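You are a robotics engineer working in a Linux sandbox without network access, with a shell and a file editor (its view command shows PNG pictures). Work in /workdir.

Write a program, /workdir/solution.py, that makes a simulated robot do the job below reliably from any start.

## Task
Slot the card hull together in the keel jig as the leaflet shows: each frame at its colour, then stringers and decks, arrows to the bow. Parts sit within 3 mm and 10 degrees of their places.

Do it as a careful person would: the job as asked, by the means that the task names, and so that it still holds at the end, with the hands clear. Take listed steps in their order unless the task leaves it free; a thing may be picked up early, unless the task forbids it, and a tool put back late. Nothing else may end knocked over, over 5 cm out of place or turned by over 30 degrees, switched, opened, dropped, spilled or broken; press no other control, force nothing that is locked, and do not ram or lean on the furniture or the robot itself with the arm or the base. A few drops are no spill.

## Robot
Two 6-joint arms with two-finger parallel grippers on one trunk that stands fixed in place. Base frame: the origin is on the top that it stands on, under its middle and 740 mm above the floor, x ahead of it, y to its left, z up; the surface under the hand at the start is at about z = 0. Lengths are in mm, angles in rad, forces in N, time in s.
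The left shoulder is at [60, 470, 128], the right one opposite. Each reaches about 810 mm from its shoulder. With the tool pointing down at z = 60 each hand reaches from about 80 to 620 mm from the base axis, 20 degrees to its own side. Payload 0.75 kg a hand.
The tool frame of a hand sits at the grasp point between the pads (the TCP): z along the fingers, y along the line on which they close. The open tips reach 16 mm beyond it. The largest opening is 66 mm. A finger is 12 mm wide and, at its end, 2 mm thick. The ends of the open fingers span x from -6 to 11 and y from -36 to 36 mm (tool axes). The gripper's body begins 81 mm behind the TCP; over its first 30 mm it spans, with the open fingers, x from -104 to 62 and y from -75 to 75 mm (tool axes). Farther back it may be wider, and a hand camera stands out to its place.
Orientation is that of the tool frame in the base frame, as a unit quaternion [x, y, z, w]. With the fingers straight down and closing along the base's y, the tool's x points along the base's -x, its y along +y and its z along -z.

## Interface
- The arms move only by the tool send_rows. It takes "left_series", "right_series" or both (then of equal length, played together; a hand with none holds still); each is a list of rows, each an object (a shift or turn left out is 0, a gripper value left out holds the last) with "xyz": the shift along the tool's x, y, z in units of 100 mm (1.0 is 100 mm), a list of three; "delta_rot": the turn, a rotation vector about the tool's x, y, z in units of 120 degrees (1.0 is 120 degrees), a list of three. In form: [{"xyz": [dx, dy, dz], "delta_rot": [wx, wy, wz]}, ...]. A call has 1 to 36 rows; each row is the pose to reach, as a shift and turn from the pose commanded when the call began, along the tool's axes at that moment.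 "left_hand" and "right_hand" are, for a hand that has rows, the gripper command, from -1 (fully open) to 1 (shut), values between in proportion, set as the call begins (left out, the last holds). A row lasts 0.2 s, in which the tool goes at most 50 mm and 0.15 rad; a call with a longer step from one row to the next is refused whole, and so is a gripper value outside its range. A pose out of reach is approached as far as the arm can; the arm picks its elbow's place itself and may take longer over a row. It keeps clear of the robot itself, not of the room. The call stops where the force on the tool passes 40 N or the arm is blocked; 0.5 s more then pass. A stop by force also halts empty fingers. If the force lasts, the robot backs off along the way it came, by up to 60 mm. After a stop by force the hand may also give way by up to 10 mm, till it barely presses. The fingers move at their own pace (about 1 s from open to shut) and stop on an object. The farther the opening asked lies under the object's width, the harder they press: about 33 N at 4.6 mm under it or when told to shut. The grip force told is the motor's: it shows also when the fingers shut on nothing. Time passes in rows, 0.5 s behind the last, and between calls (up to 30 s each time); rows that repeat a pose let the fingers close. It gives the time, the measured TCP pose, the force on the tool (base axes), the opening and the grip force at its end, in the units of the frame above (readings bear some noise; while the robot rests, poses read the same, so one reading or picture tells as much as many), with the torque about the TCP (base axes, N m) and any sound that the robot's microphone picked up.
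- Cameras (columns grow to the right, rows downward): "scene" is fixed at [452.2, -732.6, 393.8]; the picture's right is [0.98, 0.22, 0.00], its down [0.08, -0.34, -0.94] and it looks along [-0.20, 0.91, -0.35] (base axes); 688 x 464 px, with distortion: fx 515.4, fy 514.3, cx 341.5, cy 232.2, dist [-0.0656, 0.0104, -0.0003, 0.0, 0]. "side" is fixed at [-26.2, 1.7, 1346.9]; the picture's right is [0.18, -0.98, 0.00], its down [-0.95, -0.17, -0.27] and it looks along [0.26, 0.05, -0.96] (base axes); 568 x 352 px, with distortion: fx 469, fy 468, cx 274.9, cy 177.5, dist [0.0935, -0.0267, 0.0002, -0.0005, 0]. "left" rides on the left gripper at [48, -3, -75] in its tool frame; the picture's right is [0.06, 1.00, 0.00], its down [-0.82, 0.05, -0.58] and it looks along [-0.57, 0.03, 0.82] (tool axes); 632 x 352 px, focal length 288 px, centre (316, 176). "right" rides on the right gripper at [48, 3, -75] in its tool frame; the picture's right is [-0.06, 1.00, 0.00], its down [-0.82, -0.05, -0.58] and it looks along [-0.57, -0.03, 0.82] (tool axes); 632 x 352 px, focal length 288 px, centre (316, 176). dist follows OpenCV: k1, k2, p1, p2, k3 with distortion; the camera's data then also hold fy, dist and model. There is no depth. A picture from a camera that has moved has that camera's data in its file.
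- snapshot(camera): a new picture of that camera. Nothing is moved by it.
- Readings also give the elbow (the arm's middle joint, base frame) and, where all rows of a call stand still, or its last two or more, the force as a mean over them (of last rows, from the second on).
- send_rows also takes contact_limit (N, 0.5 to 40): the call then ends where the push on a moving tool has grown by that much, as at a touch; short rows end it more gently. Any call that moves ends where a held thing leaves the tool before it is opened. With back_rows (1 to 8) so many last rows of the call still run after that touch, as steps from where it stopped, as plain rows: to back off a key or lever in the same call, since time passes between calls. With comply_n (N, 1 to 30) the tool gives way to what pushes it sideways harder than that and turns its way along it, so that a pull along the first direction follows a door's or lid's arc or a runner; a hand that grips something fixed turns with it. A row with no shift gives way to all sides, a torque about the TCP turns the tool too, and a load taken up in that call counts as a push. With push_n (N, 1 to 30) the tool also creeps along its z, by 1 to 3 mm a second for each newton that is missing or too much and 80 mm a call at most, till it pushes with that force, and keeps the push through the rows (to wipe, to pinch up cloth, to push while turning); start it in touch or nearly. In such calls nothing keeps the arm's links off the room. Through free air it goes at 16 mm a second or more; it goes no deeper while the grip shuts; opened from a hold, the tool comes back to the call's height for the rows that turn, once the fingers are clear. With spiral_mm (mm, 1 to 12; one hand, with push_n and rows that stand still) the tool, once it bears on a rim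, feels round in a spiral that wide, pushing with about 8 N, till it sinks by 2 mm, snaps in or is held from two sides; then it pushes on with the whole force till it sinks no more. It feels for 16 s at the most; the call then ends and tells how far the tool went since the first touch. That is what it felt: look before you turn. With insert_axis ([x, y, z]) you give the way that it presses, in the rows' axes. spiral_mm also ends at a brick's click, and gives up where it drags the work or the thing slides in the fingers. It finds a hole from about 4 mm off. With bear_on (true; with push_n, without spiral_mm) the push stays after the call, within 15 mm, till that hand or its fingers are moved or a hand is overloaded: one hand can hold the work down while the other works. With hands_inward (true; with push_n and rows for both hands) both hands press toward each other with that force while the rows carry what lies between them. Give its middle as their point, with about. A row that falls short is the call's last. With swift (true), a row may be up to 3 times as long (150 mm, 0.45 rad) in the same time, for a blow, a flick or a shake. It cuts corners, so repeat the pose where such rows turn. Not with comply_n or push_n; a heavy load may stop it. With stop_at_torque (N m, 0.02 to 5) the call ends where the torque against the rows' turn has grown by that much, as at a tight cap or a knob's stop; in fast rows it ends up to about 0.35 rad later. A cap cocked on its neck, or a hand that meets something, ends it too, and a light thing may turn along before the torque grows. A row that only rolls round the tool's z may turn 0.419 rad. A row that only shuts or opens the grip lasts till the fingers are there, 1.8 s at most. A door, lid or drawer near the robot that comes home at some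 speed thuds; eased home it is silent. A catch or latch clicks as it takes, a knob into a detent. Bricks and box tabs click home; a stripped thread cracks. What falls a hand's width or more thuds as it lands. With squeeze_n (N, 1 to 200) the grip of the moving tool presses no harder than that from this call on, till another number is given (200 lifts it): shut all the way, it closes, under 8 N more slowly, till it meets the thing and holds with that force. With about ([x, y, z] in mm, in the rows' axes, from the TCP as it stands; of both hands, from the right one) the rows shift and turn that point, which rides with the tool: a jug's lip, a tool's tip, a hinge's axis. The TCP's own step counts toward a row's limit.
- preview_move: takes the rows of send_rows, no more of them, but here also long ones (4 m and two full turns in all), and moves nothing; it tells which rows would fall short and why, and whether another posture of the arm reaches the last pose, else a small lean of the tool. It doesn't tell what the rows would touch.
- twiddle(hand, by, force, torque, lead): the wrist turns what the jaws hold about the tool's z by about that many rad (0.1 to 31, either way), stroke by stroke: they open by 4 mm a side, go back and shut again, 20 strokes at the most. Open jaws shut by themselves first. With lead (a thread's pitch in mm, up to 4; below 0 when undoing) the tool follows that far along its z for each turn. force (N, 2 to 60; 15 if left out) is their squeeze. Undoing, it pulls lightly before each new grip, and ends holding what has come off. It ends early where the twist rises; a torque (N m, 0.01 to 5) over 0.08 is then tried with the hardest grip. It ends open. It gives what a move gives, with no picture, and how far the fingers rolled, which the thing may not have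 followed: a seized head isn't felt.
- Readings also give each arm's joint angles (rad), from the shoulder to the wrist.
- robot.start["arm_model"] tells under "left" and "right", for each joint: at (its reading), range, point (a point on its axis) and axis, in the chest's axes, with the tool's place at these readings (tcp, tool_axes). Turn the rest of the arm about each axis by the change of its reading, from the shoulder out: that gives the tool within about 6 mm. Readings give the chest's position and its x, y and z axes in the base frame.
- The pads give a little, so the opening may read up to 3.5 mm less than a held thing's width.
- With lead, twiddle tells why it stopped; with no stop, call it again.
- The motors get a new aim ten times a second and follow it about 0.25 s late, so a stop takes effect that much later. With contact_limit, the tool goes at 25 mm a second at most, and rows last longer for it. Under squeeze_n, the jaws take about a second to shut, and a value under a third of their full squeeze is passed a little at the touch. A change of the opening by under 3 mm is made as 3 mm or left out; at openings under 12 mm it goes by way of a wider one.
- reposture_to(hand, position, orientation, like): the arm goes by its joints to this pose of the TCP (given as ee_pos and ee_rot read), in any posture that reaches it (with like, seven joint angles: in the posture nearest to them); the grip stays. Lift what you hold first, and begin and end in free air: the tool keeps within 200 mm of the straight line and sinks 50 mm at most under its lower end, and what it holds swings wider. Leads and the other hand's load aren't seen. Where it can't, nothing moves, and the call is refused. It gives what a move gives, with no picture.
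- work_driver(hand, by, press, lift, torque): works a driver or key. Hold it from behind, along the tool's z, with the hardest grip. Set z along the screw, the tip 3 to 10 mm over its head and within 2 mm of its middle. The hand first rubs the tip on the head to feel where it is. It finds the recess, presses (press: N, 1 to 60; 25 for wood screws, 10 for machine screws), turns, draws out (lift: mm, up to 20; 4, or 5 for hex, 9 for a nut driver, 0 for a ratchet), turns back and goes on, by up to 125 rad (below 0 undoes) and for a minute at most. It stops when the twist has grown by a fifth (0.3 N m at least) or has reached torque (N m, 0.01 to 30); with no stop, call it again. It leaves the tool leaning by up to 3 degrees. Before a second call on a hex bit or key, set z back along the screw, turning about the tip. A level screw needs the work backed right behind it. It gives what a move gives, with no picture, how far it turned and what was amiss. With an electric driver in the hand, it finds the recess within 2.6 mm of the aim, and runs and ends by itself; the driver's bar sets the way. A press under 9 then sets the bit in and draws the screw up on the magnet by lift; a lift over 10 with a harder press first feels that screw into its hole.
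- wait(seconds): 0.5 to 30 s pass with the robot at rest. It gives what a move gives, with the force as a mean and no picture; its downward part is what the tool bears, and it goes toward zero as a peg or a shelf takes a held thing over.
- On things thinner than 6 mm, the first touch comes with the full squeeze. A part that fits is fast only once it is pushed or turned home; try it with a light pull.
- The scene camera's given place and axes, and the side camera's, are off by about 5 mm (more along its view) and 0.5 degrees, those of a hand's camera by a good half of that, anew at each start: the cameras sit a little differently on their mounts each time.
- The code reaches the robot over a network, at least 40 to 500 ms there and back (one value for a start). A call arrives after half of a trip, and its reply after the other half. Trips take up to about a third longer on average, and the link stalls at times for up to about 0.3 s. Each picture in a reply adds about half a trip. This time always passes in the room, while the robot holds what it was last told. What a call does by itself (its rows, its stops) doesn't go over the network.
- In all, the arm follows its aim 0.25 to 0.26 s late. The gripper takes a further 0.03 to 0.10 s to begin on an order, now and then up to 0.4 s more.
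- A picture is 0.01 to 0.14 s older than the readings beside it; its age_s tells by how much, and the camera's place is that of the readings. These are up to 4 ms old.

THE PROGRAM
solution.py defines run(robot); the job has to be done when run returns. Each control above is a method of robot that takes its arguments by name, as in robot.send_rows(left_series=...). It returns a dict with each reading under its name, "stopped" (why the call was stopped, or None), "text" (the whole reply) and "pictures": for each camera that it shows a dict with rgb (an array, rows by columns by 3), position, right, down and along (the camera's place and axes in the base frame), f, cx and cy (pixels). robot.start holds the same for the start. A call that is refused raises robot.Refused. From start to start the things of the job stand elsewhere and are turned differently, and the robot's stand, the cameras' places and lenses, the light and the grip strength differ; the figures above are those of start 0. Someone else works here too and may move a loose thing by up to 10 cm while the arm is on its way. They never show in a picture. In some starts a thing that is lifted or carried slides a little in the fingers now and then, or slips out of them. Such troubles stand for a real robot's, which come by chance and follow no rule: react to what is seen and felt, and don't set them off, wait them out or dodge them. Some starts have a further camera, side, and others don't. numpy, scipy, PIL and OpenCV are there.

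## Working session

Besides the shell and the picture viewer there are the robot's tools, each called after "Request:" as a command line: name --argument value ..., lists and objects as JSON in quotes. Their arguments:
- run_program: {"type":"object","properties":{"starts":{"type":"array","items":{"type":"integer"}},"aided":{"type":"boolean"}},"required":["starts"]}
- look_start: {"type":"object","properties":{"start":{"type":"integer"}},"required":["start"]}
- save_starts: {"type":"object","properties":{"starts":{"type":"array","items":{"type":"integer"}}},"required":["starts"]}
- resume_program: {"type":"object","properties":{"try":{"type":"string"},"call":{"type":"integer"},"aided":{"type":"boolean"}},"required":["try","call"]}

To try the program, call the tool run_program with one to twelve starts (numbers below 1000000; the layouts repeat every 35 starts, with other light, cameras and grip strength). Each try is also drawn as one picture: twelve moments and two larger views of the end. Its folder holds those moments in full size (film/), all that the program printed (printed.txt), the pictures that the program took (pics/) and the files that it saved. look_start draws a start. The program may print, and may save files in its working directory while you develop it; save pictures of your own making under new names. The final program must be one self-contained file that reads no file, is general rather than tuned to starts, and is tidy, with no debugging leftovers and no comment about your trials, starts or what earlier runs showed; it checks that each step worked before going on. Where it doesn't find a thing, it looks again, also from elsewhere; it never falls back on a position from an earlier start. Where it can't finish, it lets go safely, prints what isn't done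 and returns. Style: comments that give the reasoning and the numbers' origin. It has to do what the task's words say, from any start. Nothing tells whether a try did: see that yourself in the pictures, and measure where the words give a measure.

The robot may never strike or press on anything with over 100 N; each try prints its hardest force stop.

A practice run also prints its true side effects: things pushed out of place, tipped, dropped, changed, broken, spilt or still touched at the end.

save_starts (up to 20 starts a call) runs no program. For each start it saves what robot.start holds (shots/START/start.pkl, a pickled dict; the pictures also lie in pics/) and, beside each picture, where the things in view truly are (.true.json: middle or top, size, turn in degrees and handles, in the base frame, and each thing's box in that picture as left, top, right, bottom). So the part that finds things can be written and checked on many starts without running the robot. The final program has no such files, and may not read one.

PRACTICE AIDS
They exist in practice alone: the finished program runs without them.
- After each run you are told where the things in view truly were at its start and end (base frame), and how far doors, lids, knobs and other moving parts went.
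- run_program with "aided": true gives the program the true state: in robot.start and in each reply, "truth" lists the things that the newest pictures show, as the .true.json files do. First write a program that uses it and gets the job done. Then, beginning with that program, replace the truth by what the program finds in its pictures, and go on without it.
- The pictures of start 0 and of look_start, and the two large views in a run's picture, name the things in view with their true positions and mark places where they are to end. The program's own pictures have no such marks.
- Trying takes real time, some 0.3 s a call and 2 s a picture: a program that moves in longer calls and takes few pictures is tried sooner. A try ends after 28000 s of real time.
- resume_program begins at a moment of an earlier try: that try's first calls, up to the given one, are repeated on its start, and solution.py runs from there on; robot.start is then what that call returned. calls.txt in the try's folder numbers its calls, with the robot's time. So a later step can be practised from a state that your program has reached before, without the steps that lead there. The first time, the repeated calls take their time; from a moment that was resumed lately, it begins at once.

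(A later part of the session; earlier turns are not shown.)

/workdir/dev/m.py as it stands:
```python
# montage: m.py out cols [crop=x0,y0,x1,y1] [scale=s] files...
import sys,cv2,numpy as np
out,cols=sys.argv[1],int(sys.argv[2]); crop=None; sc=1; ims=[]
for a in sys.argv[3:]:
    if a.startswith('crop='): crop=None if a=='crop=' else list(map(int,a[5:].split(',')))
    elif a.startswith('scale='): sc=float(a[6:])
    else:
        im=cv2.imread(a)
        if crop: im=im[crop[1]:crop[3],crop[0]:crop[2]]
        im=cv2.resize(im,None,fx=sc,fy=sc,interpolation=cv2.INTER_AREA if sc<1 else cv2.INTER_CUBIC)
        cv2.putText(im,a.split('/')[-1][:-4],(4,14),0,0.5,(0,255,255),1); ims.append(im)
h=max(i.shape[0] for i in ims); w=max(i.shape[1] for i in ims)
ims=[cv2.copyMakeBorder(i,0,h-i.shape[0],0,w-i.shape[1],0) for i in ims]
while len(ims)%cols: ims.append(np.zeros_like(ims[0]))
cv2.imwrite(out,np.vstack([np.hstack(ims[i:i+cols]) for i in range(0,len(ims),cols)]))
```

Request:
run_program --starts '[2105,2107,2110,2112,2113,2125,2126,2128,2130,2132,2133,2134]'

```text
start 2105: the program ran to its end; ended at 1103 s after 688 calls; force stops 0; side effects: none; picture: runs/031_start2105/film.png
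truly, at the start (base frame, mm): keel middle [473.0, 75.0, 36.0], turned -90.0 degrees; red frame middle [335.0, 30.0, 31.0], turned -90.0 degrees; orange frame middle [335.0, 190.0, 31.0], turned -90.0 degrees; yellow frame middle [335.0, -50.0, 31.0], turned -90.0 degrees; green frame middle [335.0, 110.0, 31.0], turned -90.0 degrees; teal frame middle [335.0, 230.0, 31.0], turned -90.0 degrees; blue frame middle [335.0, -90.0, 31.0], turned -90.0 degrees; purple frame middle [335.0, 150.0, 31.0], turned -90.0 degrees; pink frame middle [335.0, -10.0, 31.0], turned -90.0 degrees; black frame middle [335.0, 70.0, 31.0], turned -90.0 degrees; stringer middle [409.0, 70.0, 14.0], turned -90.0 degrees; stringer middle [441.0, 70.0, 14.0], turned -90.0 degrees; bow deck middle [357.0, -222.0, 10.0], turned 157.0 degrees; fore deck middle [377.0, 471.0, 10.0], turned -110.0 degrees; middle deck middle [153.0, -208.0, 10.0], turned -66.0 degrees; stern deck middle [149.0, 327.0, 10.0], turned 8.0 degrees
truly, at the end (base frame, mm): keel middle [217.0, 74.0, 44.0], turned -90.0 degrees; red frame middle [217.0, 220.0, 41.0], turned -90.0 degrees; orange frame middle [217.0, 178.0, 41.0], turned -90.0 degrees; yellow frame middle [217.0, 136.0, 41.0], turned -89.0 degrees; green frame middle [217.0, 93.0, 41.0], turned -90.0 degrees; teal frame middle [217.0, 51.0, 41.0], turned -90.0 degrees; blue frame middle [217.0, 9.0, 41.0], turned -90.0 degrees; purple frame middle [217.0, -33.0, 41.0], turned -90.0 degrees; pink frame middle [217.0, -75.0, 41.0], turned -90.0 degrees; black frame middle [217.0, -117.0, 41.0], turned -90.0 degrees; stringer middle [239.0, 30.0, 58.0], turned -90.0 degrees; stringer middle [195.0, 30.0, 58.0], turned -90.0 degrees; bow deck middle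 [217.0, 231.0, 76.0], turned -90.0 degrees; fore deck middle [217.0, 114.0, 76.0], turned -90.0 degrees; middle deck middle [217.0, 9.0, 76.0], turned -90.0 degrees; stern deck middle [217.0, -85.0, 76.0], turned -90.0 degrees
The hull is built.

start 2107: the program ran to its end; ended at 909 s after 604 calls; force stops 0; side effects: none; picture: runs/031_start2107/film.png
truly, at the start (base frame, mm): keel middle [523.0, 75.0, 36.0], turned -90.0 degrees; red frame middle [385.0, 30.0, 31.0], turned -90.0 degrees; orange frame middle [385.0, 190.0, 31.0], turned -90.0 degrees; yellow frame middle [385.0, -50.0, 31.0], turned -90.0 degrees; green frame middle [385.0, 110.0, 31.0], turned -90.0 degrees; teal frame middle [385.0, 230.0, 31.0], turned -90.0 degrees; blue frame middle [385.0, -90.0, 31.0], turned -90.0 degrees; purple frame middle [385.0, 150.0, 31.0], turned -90.0 degrees; pink frame middle [385.0, -10.0, 31.0], turned -90.0 degrees; black frame middle [385.0, 70.0, 31.0], turned -90.0 degrees; stringer middle [459.0, 70.0, 14.0], turned -90.0 degrees; stringer middle [491.0, 70.0, 14.0], turned -90.0 degrees; bow deck middle [322.0, -189.0, 10.0], turned 73.0 degrees; fore deck middle [392.0, 401.0, 10.0], turned 84.0 degrees; middle deck middle [160.0, -92.0, 10.0], turned 93.0 degrees; stern deck middle [218.0, 418.0, 10.0], turned -43.0 degrees
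truly, at the end (base frame, mm): keel middle [267.0, 75.0, 44.0], turned -90.0 degrees; red frame middle [267.0, 220.0, 41.0], turned -90.0 degrees; orange frame middle [267.0, 178.0, 41.0], turned -90.0 degrees; yellow frame middle [267.0, 136.0, 41.0], turned -89.0 degrees; green frame middle [267.0, 94.0, 41.0], turned -89.0 degrees; teal frame middle [267.0, 52.0, 41.0], turned -88.0 degrees; blue frame middle [267.0, 10.0, 41.0], turned -89.0 degrees; purple frame middle [267.0, -32.0, 41.0], turned -89.0 degrees; pink frame middle [267.0, -74.0, 41.0], turned -90.0 degrees; black frame middle [267.0, -116.0, 41.0], turned -90.0 degrees; stringer middle [290.0, 30.0, 58.0], turned -90.0 degrees; stringer middle [245.0, 31.0, 58.0], turned -90.0 degrees; bow deck middle [267.0, 231.0, 76.0], turned -90.0 degrees; fore deck middle [267.0, 115.0, 76.0], turned -90.0 degrees; middle deck middle [267.0, 10.0, 76.0], turned -90.0 degrees; stern deck middle [267.0, -84.0, 76.0], turned -90.0 degrees
The hull is built.

start 2110: the program ran to its end; ended at 995 s after 634 calls; force stops 0; side effects: none; picture: runs/031_start2110/film.png
truly, at the start (base frame, mm): keel middle [473.0, 25.0, 36.0], turned -90.0 degrees; red frame middle [335.0, -20.0, 31.0], turned -90.0 degrees; orange frame middle [335.0, 140.0, 31.0], turned -90.0 degrees; yellow frame middle [335.0, -100.0, 31.0], turned -90.0 degrees; green frame middle [335.0, 60.0, 31.0], turned -90.0 degrees; teal frame middle [335.0, 180.0, 31.0], turned -90.0 degrees; blue frame middle [335.0, -140.0, 31.0], turned -90.0 degrees; purple frame middle [335.0, 100.0, 31.0], turned -90.0 degrees; pink frame middle [335.0, -60.0, 31.0], turned -90.0 degrees; black frame middle [335.0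, 20.0, 31.0], turned -90.0 degrees; stringer middle [409.0, 20.0, 14.0], turned -90.0 degrees; stringer middle [441.0, 20.0, 14.0], turned -90.0 degrees; bow deck middle [296.0, -239.0, 10.0], turned -173.0 degrees; fore deck middle [352.0, 346.0, 10.0], turned -52.0 degrees; middle deck middle [98.0, -274.0, 10.0], turned 138.0 degrees; stern deck middle [86.0, 300.0, 10.0], turned -25.0 degrees
truly, at the end (base frame, mm): keel middle [217.0, 25.0, 44.0], turned -90.0 degrees; red frame middle [217.0, 170.0, 41.0], turned -90.0 degrees; orange frame middle [217.0, 128.0, 41.0], turned -90.0 degrees; yellow frame middle [217.0, 86.0, 41.0], turned -91.0 degrees; green frame middle [217.0, 44.0, 41.0], turned -91.0 degrees; teal frame middle [217.0, 2.0, 41.0], turned -91.0 degrees; blue frame middle [217.0, -40.0, 41.0], turned -90.0 degrees; purple frame middle [217.0, -82.0, 41.0], turned -91.0 degrees; pink frame middle [217.0, -124.0, 41.0], turned -91.0 degrees; black frame middle [217.0, -166.0, 41.0], turned -90.0 degrees; stringer middle [239.0, -20.0, 58.0], turned -90.0 degrees; stringer middle [195.0, -20.0, 58.0], turned -90.0 degrees; bow deck middle [217.0, 180.0, 76.0], turned -90.0 degrees; fore deck middle [217.0, 64.0, 76.0], turned -90.0 degrees; middle deck middle [217.0, -41.0, 76.0], turned -90.0 degrees; stern deck middle [217.0, -134.0, 76.0], turned -90.0 degrees
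The hull is built.

start 2112: the program ran to its end; ended at 764 s after 515 calls; force stops 0; side effects: none; picture: runs/031_start2112/film.png
truly, at the start (base frame, mm): keel middle [473.0, 125.0, 36.0], turned -90.0 degrees; red frame middle [335.0, 80.0, 31.0], turned -90.0 degrees; orange frame middle [335.0, 240.0, 31.0], turned -90.0 degrees; yellow frame middle [335.0, 0.0, 31.0], turned -90.0 degrees; green frame middle [335.0, 160.0, 31.0], turned -90.0 degrees; teal frame middle [335.0, 280.0, 31.0], turned -90.0 degrees; blue frame middle [335.0, -40.0, 31.0], turned -90.0 degrees; purple frame middle [335.0, 200.0, 31.0], turned -90.0 degrees; pink frame middle [335.0, 40.0, 31.0], turned -90.0 degrees; black frame middle [335.0, 120.0, 31.0], turned -90.0 degrees; stringer middle [409.0, 120.0, 14.0], turned -90.0 degrees; stringer middle [441.0, 120.0, 14.0], turned -90.0 degrees; bow deck middle [303.0, -178.0, 10.0], turned -148.0 degrees; fore deck middle [311.0, 435.0, 10.0], turned 38.0 degrees; middle deck middle [102.0, -146.0, 10.0], turned -148.0 degrees; stern deck middle [25.0, 232.0, 10.0], turned 151.0 degrees
truly, at the end (base frame, mm): keel middle [217.0, 125.0, 44.0], turned -90.0 degrees; red frame middle [217.0, 270.0, 41.0], turned -90.0 degrees; orange frame middle [217.0, 228.0, 41.0], turned -89.0 degrees; yellow frame middle [217.0, 186.0, 41.0], turned -90.0 degrees; green frame middle [217.0, 144.0, 41.0], turned -89.0 degrees; teal frame middle [217.0, 102.0, 41.0], turned -89.0 degrees; blue frame middle [217.0, 60.0, 41.0], turned -89.0 degrees; purple frame middle [217.0, 18.0, 41.0], turned -89.0 degrees; pink frame middle [217.0, -24.0, 41.0], turned -89.0 degrees; black frame middle [217.0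, -66.0, 41.0], turned -90.0 degrees; stringer middle [239.0, 81.0, 58.0], turned -90.0 degrees; stringer middle [195.0, 81.0, 58.0], turned -90.0 degrees; bow deck middle [217.0, 281.0, 76.0], turned -90.0 degrees; fore deck middle [217.0, 165.0, 76.0], turned -90.0 degrees; middle deck middle [217.0, 60.0, 76.0], turned -90.0 degrees; stern deck middle [217.0, -34.0, 76.0], turned -90.0 degrees
The hull is built.

start 2113: the program ran to its end; ended at 977 s after 598 calls; force stops 0; side effects: none; picture: runs/031_start2113/film.png
truly, at the start (base frame, mm): keel middle [473.0, 75.0, 36.0], turned -90.0 degrees; red frame middle [335.0, 30.0, 31.0], turned -90.0 degrees; orange frame middle [335.0, 190.0, 31.0], turned -90.0 degrees; yellow frame middle [335.0, -50.0, 31.0], turned -90.0 degrees; green frame middle [335.0, 110.0, 31.0], turned -90.0 degrees; teal frame middle [335.0, 230.0, 31.0], turned -90.0 degrees; blue frame middle [335.0, -90.0, 31.0], turned -90.0 degrees; purple frame middle [335.0, 150.0, 31.0], turned -90.0 degrees; pink frame middle [335.0, -10.0, 31.0], turned -90.0 degrees; black frame middle [335.0, 70.0, 31.0], turned -90.0 degrees; stringer middle [409.0, 70.0, 14.0], turned -90.0 degrees; stringer middle [441.0, 70.0, 14.0], turned -90.0 degrees; bow deck middle [295.0, -247.0, 10.0], turned 78.0 degrees; fore deck middle [271.0, 407.0, 10.0], turned -32.0 degrees; middle deck middle [138.0, -271.0, 10.0], turned -72.0 degrees; stern deck middle [115.0, 129.0, 10.0], turned 46.0 degrees
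truly, at the end (base frame, mm): keel middle [217.0, 75.0, 44.0], turned -90.0 degrees; red frame middle [217.0, 220.0, 41.0], turned -90.0 degrees; orange frame middle [217.0, 178.0, 41.0], turned -90.0 degrees; yellow frame middle [217.0, 136.0, 41.0], turned -89.0 degrees; green frame middle [217.0, 94.0, 41.0], turned -90.0 degrees; teal frame middle [217.0, 52.0, 41.0], turned -91.0 degrees; blue frame middle [217.0, 10.0, 41.0], turned -91.0 degrees; purple frame middle [217.0, -32.0, 41.0], turned -87.0 degrees; pink frame middle [217.0, -74.0, 41.0], turned -87.0 degrees; black frame middle [217.0, -116.0, 41.0], turned -91.0 degrees; stringer middle [239.0, 33.0, 58.0], turned -90.0 degrees; stringer middle [195.0, 31.0, 58.0], turned -90.0 degrees; bow deck middle [217.0, 231.0, 76.0], turned -90.0 degrees; fore deck middle [217.0, 116.0, 76.0], turned -90.0 degrees; middle deck middle [217.0, 10.0, 76.0], turned -90.0 degrees; stern deck middle [217.0, -83.0, 76.0], turned -90.0 degrees
The hull is built.

start 2125: the program ran to its end; ended at 949 s after 682 calls; force stops 0; side effects: none; picture: runs/031_start2125/film.png
truly, at the start (base frame, mm): keel middle [523.0, 25.0, 36.0], turned -90.0 degrees; red frame middle [385.0, -20.0, 31.0], turned -90.0 degrees; orange frame middle [385.0, 140.0, 31.0], turned -90.0 degrees; yellow frame middle [385.0, -100.0, 31.0], turned -90.0 degrees; green frame middle [385.0, 60.0, 31.0], turned -90.0 degrees; teal frame middle [385.0, 180.0, 31.0], turned -90.0 degrees; blue frame middle [385.0, -140.0, 31.0], turned -90.0 degrees; purple frame middle [385.0, 100.0, 31.0], turned -90.0 degrees; pink frame middle [385.0, -60.0, 31.0], turned -90.0 degrees; black frame middle [385.0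, 20.0, 31.0], turned -90.0 degrees; stringer middle [459.0, 20.0, 14.0], turned -90.0 degrees; stringer middle [491.0, 20.0, 14.0], turned -90.0 degrees; bow deck middle [365.0, -282.0, 10.0], turned -57.0 degrees; fore deck middle [492.0, 364.0, 10.0], turned -139.0 degrees; middle deck middle [196.0, -296.0, 10.0], turned -13.0 degrees; stern deck middle [251.0, 322.0, 10.0], turned 64.0 degrees
truly, at the end (base frame, mm): keel middle [267.0, 26.0, 44.0], turned -90.0 degrees; red frame middle [267.0, 171.0, 41.0], turned -90.0 degrees; orange frame middle [267.0, 129.0, 41.0], turned -90.0 degrees; yellow frame middle [267.0, 87.0, 41.0], turned -90.0 degrees; green frame middle [267.0, 45.0, 41.0], turned -90.0 degrees; teal frame middle [267.0, 2.0, 41.0], turned -90.0 degrees; blue frame middle [267.0, -40.0, 41.0], turned -90.0 degrees; purple frame middle [267.0, -82.0, 41.0], turned -90.0 degrees; pink frame middle [267.0, -124.0, 41.0], turned -90.0 degrees; black frame middle [267.0, -166.0, 41.0], turned -90.0 degrees; stringer middle [289.0, -17.0, 58.0], turned -90.0 degrees; stringer middle [245.0, -18.0, 58.0], turned -90.0 degrees; bow deck middle [267.0, 182.0, 76.0], turned -90.0 degrees; fore deck middle [267.0, 65.0, 76.0], turned -90.0 degrees; middle deck middle [267.0, -39.0, 76.0], turned -90.0 degrees; stern deck middle [267.0, -133.0, 76.0], turned -90.0 degrees
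The hull is built.

start 2126: the program ran to its end; ended at 766 s after 538 calls; force stops 0; side effects: none; picture: runs/031_start2126/film.png
truly, at the start (base frame, mm): keel middle [473.0, 125.0, 36.0], turned -90.0 degrees; red frame middle [335.0, 80.0, 31.0], turned -90.0 degrees; orange frame middle [335.0, 240.0, 31.0], turned -90.0 degrees; yellow frame middle [335.0, 0.0, 31.0], turned -90.0 degrees; green frame middle [335.0, 160.0, 31.0], turned -90.0 degrees; teal frame middle [335.0, 280.0, 31.0], turned -90.0 degrees; blue frame middle [335.0, -40.0, 31.0], turned -90.0 degrees; purple frame middle [335.0, 200.0, 31.0], turned -90.0 degrees; pink frame middle [335.0, 40.0, 31.0], turned -90.0 degrees; black frame middle [335.0, 120.0, 31.0], turned -90.0 degrees; stringer middle [409.0, 120.0, 14.0], turned -90.0 degrees; stringer middle [441.0, 120.0, 14.0], turned -90.0 degrees; bow deck middle [431.0, -179.0, 10.0], turned 148.0 degrees; fore deck middle [341.0, 413.0, 10.0], turned -173.0 degrees; middle deck middle [78.0, -128.0, 10.0], turned 125.0 degrees; stern deck middle [21.0, 216.0, 10.0], turned 110.0 degrees
truly, at the end (base frame, mm): keel middle [217.0, 124.0, 44.0], turned -90.0 degrees; red frame middle [217.0, 269.0, 41.0], turned -90.0 degrees; orange frame middle [217.0, 227.0, 41.0], turned -90.0 degrees; yellow frame middle [217.0, 185.0, 41.0], turned -91.0 degrees; green frame middle [217.0, 143.0, 41.0], turned -91.0 degrees; teal frame middle [217.0, 102.0, 41.0], turned -92.0 degrees; blue frame middle [217.0, 59.0, 41.0], turned -92.0 degrees; purple frame middle [217.0, 17.0, 41.0], turned -90.0 degrees; pink frame middle [217.0, -25.0, 41.0], turned -90.0 degrees; black frame middle [217.0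, -67.0, 41.0], turned -90.0 degrees; stringer middle [239.0, 79.0, 58.0], turned -90.0 degrees; stringer middle [195.0, 80.0, 58.0], turned -90.0 degrees; bow deck middle [216.0, 280.0, 76.0], turned -90.0 degrees; fore deck middle [217.0, 164.0, 76.0], turned -90.0 degrees; middle deck middle [217.0, 59.0, 76.0], turned -90.0 degrees; stern deck middle [217.0, -35.0, 76.0], turned -90.0 degrees
The hull is built.

start 2128: the program ran to its end; ended at 1012 s after 592 calls; force stops 0; side effects: none; picture: runs/031_start2128/film.png
truly, at the start (base frame, mm): keel middle [473.0, 125.0, 36.0], turned -90.0 degrees; red frame middle [335.0, 80.0, 31.0], turned -90.0 degrees; orange frame middle [335.0, 240.0, 31.0], turned -90.0 degrees; yellow frame middle [335.0, 0.0, 31.0], turned -90.0 degrees; green frame middle [335.0, 160.0, 31.0], turned -90.0 degrees; teal frame middle [335.0, 280.0, 31.0], turned -90.0 degrees; blue frame middle [335.0, -40.0, 31.0], turned -90.0 degrees; purple frame middle [335.0, 200.0, 31.0], turned -90.0 degrees; pink frame middle [335.0, 40.0, 31.0], turned -90.0 degrees; black frame middle [335.0, 120.0, 31.0], turned -90.0 degrees; stringer middle [409.0, 120.0, 14.0], turned -90.0 degrees; stringer middle [441.0, 120.0, 14.0], turned -90.0 degrees; bow deck middle [256.0, -171.0, 10.0], turned -141.0 degrees; fore deck middle [242.0, 428.0, 10.0], turned -175.0 degrees; middle deck middle [98.0, -141.0, 10.0], turned 76.0 degrees; stern deck middle [66.0, 299.0, 10.0], turned -89.0 degrees
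truly, at the end (base frame, mm): keel middle [217.0, 124.0, 44.0], turned -90.0 degrees; red frame middle [217.0, 270.0, 41.0], turned -90.0 degrees; orange frame middle [217.0, 228.0, 41.0], turned -91.0 degrees; yellow frame middle [217.0, 185.0, 41.0], turned -90.0 degrees; green frame middle [217.0, 143.0, 41.0], turned -90.0 degrees; teal frame middle [217.0, 101.0, 41.0], turned -89.0 degrees; blue frame middle [217.0, 59.0, 41.0], turned -88.0 degrees; purple frame middle [217.0, 17.0, 41.0], turned -87.0 degrees; pink frame middle [217.0, -25.0, 41.0], turned -86.0 degrees; black frame middle [217.0, -67.0, 41.0], turned -90.0 degrees; stringer middle [239.0, 81.0, 58.0], turned -90.0 degrees; stringer middle [195.0, 82.0, 58.0], turned -90.0 degrees; bow deck middle [216.0, 281.0, 76.0], turned -90.0 degrees; fore deck middle [217.0, 164.0, 76.0], turned -90.0 degrees; middle deck middle [217.0, 60.0, 76.0], turned -90.0 degrees; stern deck middle [217.0, -34.0, 76.0], turned -90.0 degrees
The hull is built.

start 2130: the program ran to its end; ended at 1089 s after 686 calls; force stops 0; side effects: none; picture: runs/031_start2130/film.png
truly, at the start (base frame, mm): keel middle [473.0, 75.0, 36.0], turned -90.0 degrees; red frame middle [335.0, 30.0, 31.0], turned -90.0 degrees; orange frame middle [335.0, 190.0, 31.0], turned -90.0 degrees; yellow frame middle [335.0, -50.0, 31.0], turned -90.0 degrees; green frame middle [335.0, 110.0, 31.0], turned -90.0 degrees; teal frame middle [335.0, 230.0, 31.0], turned -90.0 degrees; blue frame middle [335.0, -90.0, 31.0], turned -90.0 degrees; purple frame middle [335.0, 150.0, 31.0], turned -90.0 degrees; pink frame middle [335.0, -10.0, 31.0], turned -90.0 degrees; black frame middle [335.0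, 70.0, 31.0], turned -90.0 degrees; stringer middle [409.0, 70.0, 14.0], turned -90.0 degrees; stringer middle [455.0, 77.0, 14.0], turned -90.0 degrees; bow deck middle [472.0, -245.0, 10.0], turned 167.0 degrees; fore deck middle [333.0, 458.0, 10.0], turned -111.0 degrees; middle deck middle [240.0, -221.0, 10.0], turned -99.0 degrees; stern deck middle [79.0, 268.0, 10.0], turned 103.0 degrees
truly, at the end (base frame, mm): keel middle [217.0, 75.0, 44.0], turned -90.0 degrees; red frame middle [217.0, 220.0, 41.0], turned -90.0 degrees; orange frame middle [217.0, 178.0, 41.0], turned -89.0 degrees; yellow frame middle [217.0, 136.0, 41.0], turned -89.0 degrees; green frame middle [217.0, 94.0, 41.0], turned -88.0 degrees; teal frame middle [217.0, 52.0, 41.0], turned -89.0 degrees; blue frame middle [217.0, 10.0, 41.0], turned -89.0 degrees; purple frame middle [217.0, -32.0, 41.0], turned -89.0 degrees; pink frame middle [217.0, -74.0, 41.0], turned -89.0 degrees; black frame middle [217.0, -116.0, 41.0], turned -91.0 degrees; stringer middle [239.0, 32.0, 58.0], turned -90.0 degrees; stringer middle [195.0, 31.0, 58.0], turned -90.0 degrees; bow deck middle [217.0, 231.0, 76.0], turned -90.0 degrees; fore deck middle [217.0, 115.0, 76.0], turned -90.0 degrees; middle deck middle [216.0, 10.0, 76.0], turned -90.0 degrees; stern deck middle [216.0, -84.0, 76.0], turned -90.0 degrees
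The hull is built.

start 2132: the program ran to its end; ended at 814 s after 582 calls; force stops 0; side effects: none; picture: runs/031_start2132/film.png
truly, at the start (base frame, mm): keel middle [473.0, 25.0, 36.0], turned -90.0 degrees; red frame middle [335.0, -20.0, 31.0], turned -90.0 degrees; orange frame middle [335.0, 140.0, 31.0], turned -90.0 degrees; yellow frame middle [335.0, -100.0, 31.0], turned -90.0 degrees; green frame middle [335.0, 60.0, 31.0], turned -90.0 degrees; teal frame middle [335.0, 180.0, 31.0], turned -90.0 degrees; blue frame middle [335.0, -140.0, 31.0], turned -90.0 degrees; purple frame middle [335.0, 100.0, 31.0], turned -90.0 degrees; pink frame middle [335.0, -60.0, 31.0], turned -90.0 degrees; black frame middle [335.0, 20.0, 31.0], turned -90.0 degrees; stringer middle [409.0, 20.0, 14.0], turned -90.0 degrees; stringer middle [441.0, 20.0, 14.0], turned -90.0 degrees; bow deck middle [354.0, -196.0, 10.0], turned -1.0 degrees; fore deck middle [435.0, 345.0, 10.0], turned -170.0 degrees; middle deck middle [24.0, -270.0, 10.0], turned -37.0 degrees; stern deck middle [91.0, 324.0, 10.0], turned -176.0 degrees
truly, at the end (base frame, mm): keel middle [217.0, 26.0, 44.0], turned -90.0 degrees; red frame middle [217.0, 171.0, 41.0], turned -90.0 degrees; orange frame middle [217.0, 129.0, 41.0], turned -90.0 degrees; yellow frame middle [217.0, 86.0, 41.0], turned -90.0 degrees; green frame middle [217.0, 45.0, 41.0], turned -90.0 degrees; teal frame middle [217.0, 3.0, 41.0], turned -90.0 degrees; blue frame middle [217.0, -39.0, 41.0], turned -90.0 degrees; purple frame middle [217.0, -81.0, 41.0], turned -91.0 degrees; pink frame middle [217.0, -124.0, 41.0], turned -90.0 degrees; black frame middle [217.0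, -165.0, 41.0], turned -90.0 degrees; stringer middle [239.0, -19.0, 58.0], turned -90.0 degrees; stringer middle [195.0, -19.0, 58.0], turned -90.0 degrees; bow deck middle [217.0, 181.0, 76.0], turned -90.0 degrees; fore deck middle [217.0, 65.0, 76.0], turned -90.0 degrees; middle deck middle [217.0, -39.0, 76.0], turned -90.0 degrees; stern deck middle [217.0, -133.0, 76.0], turned -90.0 degrees
A step failed: the stern deck has swung too far in the fingers.
A step failed: the stern deck has swung too far in the fingers.
The hull is built.

start 2133: the program ran to its end; ended at 800 s after 606 calls; force stops 0; side effects: none; picture: runs/031_start2133/film.png
truly, at the start (base frame, mm): keel middle [473.0, 25.0, 36.0], turned -90.0 degrees; red frame middle [335.0, -20.0, 31.0], turned -90.0 degrees; orange frame middle [335.0, 140.0, 31.0], turned -90.0 degrees; yellow frame middle [335.0, -100.0, 31.0], turned -90.0 degrees; green frame middle [335.0, 60.0, 31.0], turned -90.0 degrees; teal frame middle [335.0, 180.0, 31.0], turned -90.0 degrees; blue frame middle [335.0, -140.0, 31.0], turned -90.0 degrees; purple frame middle [335.0, 100.0, 31.0], turned -90.0 degrees; pink frame middle [335.0, -60.0, 31.0], turned -90.0 degrees; black frame middle [335.0, 20.0, 31.0], turned -90.0 degrees; stringer middle [409.0, 20.0, 14.0], turned -90.0 degrees; stringer middle [441.0, 20.0, 14.0], turned -90.0 degrees; bow deck middle [378.0, -288.0, 10.0], turned 168.0 degrees; fore deck middle [431.0, 329.0, 10.0], turned -74.0 degrees; middle deck middle [181.0, -266.0, 10.0], turned -105.0 degrees; stern deck middle [109.0, 227.0, 10.0], turned -76.0 degrees
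truly, at the end (base frame, mm): keel middle [217.0, 26.0, 44.0], turned -90.0 degrees; red frame middle [217.0, 170.0, 41.0], turned -90.0 degrees; orange frame middle [217.0, 128.0, 41.0], turned -90.0 degrees; yellow frame middle [217.0, 87.0, 41.0], turned -89.0 degrees; green frame middle [217.0, 45.0, 41.0], turned -89.0 degrees; teal frame middle [217.0, 3.0, 41.0], turned -89.0 degrees; blue frame middle [217.0, -39.0, 41.0], turned -89.0 degrees; purple frame middle [217.0, -81.0, 41.0], turned -89.0 degrees; pink frame middle [217.0, -123.0, 41.0], turned -89.0 degrees; black frame middle [217.0, -165.0, 41.0], turned -90.0 degrees; stringer middle [239.0, -18.0, 58.0], turned -90.0 degrees; stringer middle [195.0, -19.0, 58.0], turned -90.0 degrees; bow deck middle [217.0, 181.0, 76.0], turned -90.0 degrees; fore deck middle [217.0, 66.0, 76.0], turned -90.0 degrees; middle deck middle [216.0, -40.0, 76.0], turned -90.0 degrees; stern deck middle [217.0, -133.0, 76.0], turned -90.0 degrees
The hull is built.

start 2134: the program ran to its end; ended at 995 s after 678 calls; force stops 0; side effects: none; picture: runs/031_start2134/film.png
truly, at the start (base frame, mm): keel middle [523.0, 75.0, 36.0], turned -90.0 degrees; red frame middle [385.0, 30.0, 31.0], turned -90.0 degrees; orange frame middle [385.0, 190.0, 31.0], turned -90.0 degrees; yellow frame middle [385.0, -50.0, 31.0], turned -90.0 degrees; green frame middle [385.0, 110.0, 31.0], turned -90.0 degrees; teal frame middle [385.0, 230.0, 31.0], turned -90.0 degrees; blue frame middle [385.0, -90.0, 31.0], turned -90.0 degrees; purple frame middle [385.0, 150.0, 31.0], turned -90.0 degrees; pink frame middle [385.0, -10.0, 31.0], turned -90.0 degrees; black frame middle [385.0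, 70.0, 31.0], turned -90.0 degrees; stringer middle [459.0, 70.0, 14.0], turned -90.0 degrees; stringer middle [491.0, 70.0, 14.0], turned -90.0 degrees; bow deck middle [348.0, -202.0, 10.0], turned 55.0 degrees; fore deck middle [411.0, 399.0, 10.0], turned -12.0 degrees; middle deck middle [120.0, -149.0, 10.0], turned 154.0 degrees; stern deck middle [124.0, 176.0, 10.0], turned 1.0 degrees
truly, at the end (base frame, mm): keel middle [267.0, 75.0, 44.0], turned -90.0 degrees; red frame middle [267.0, 220.0, 41.0], turned -90.0 degrees; orange frame middle [267.0, 178.0, 41.0], turned -90.0 degrees; yellow frame middle [267.0, 136.0, 41.0], turned -90.0 degrees; green frame middle [267.0, 94.0, 41.0], turned -90.0 degrees; teal frame middle [267.0, 52.0, 41.0], turned -90.0 degrees; blue frame middle [267.0, 10.0, 41.0], turned -90.0 degrees; purple frame middle [267.0, -32.0, 41.0], turned -90.0 degrees; pink frame middle [267.0, -74.0, 41.0], turned -90.0 degrees; black frame middle [267.0, -116.0, 41.0], turned -90.0 degrees; stringer middle [289.0, 31.0, 58.0], turned -90.0 degrees; stringer middle [245.0, 32.0, 58.0], turned -90.0 degrees; bow deck middle [267.0, 231.0, 76.0], turned -90.0 degrees; fore deck middle [267.0, 115.0, 76.0], turned -90.0 degrees; middle deck middle [267.0, 10.0, 76.0], turned -90.0 degrees; stern deck middle [267.0, -84.0, 76.0], turned -91.0 degrees
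The hull is built.
```

View /workdir/runs/031_start2132/film.png

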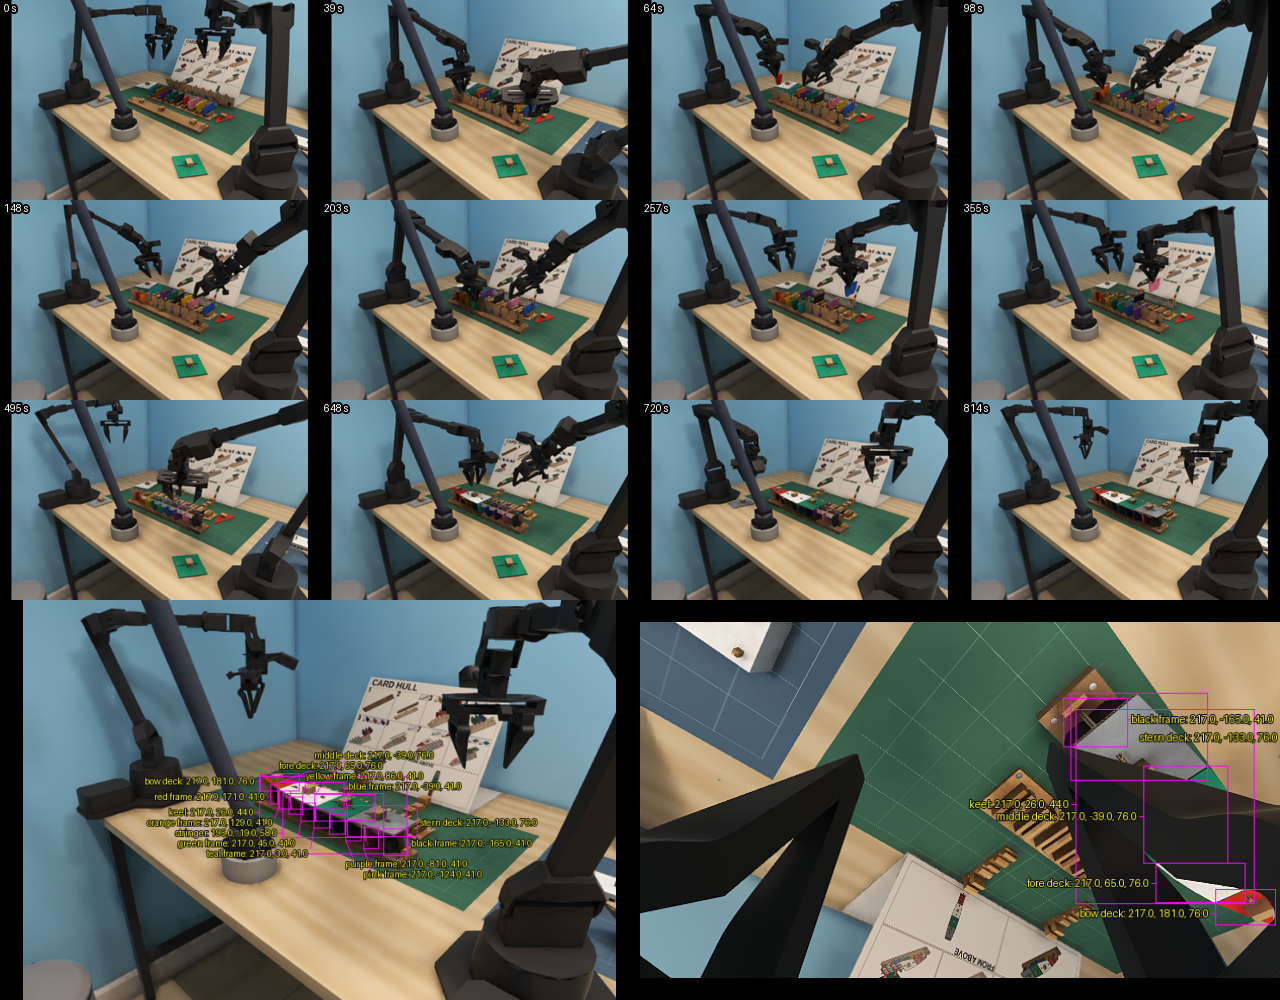

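```bash
cd /workdir; cmp solution.py runs/031_start2132/solution.py && echo "final file = tested file"; grep -n -i -E "trial|debug|open\(|pickle|truth|/workdir" solution.py; P=runs/031_start2132/pics; python3 dev/m.py /tmp/a.png 5 scale=0.44 $(ls $P/*_left.png | tail -n 25); ls $P/*_left.png | tail -n 25 | xargs -n1 basename | tr '\n' ' '
```

```text
final file = tested file
511_left.png 514_left.png 518_left.png 524_left.png 540_left.png 543_left.png 547_left.png 553_left.png 556_left.png 559_left.png 561_left.png 563_left.png 567_left.png 575_left.png 577_left.png 579_left.png 581_left.png 586_left.png 591_left.png 599_left.png 615_left.png 618_left.png 622_left.png 628_left.png 632_left.png 
```

View /tmp/a.png

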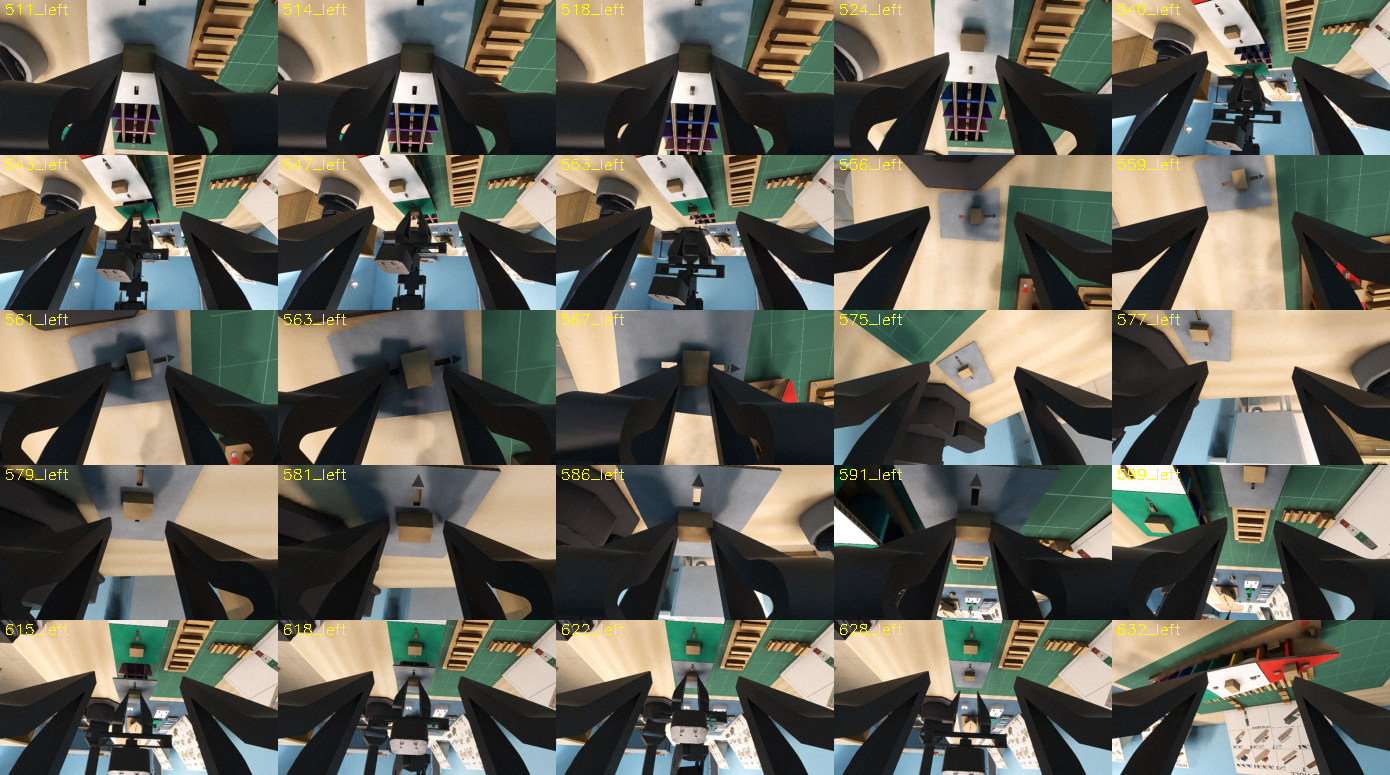

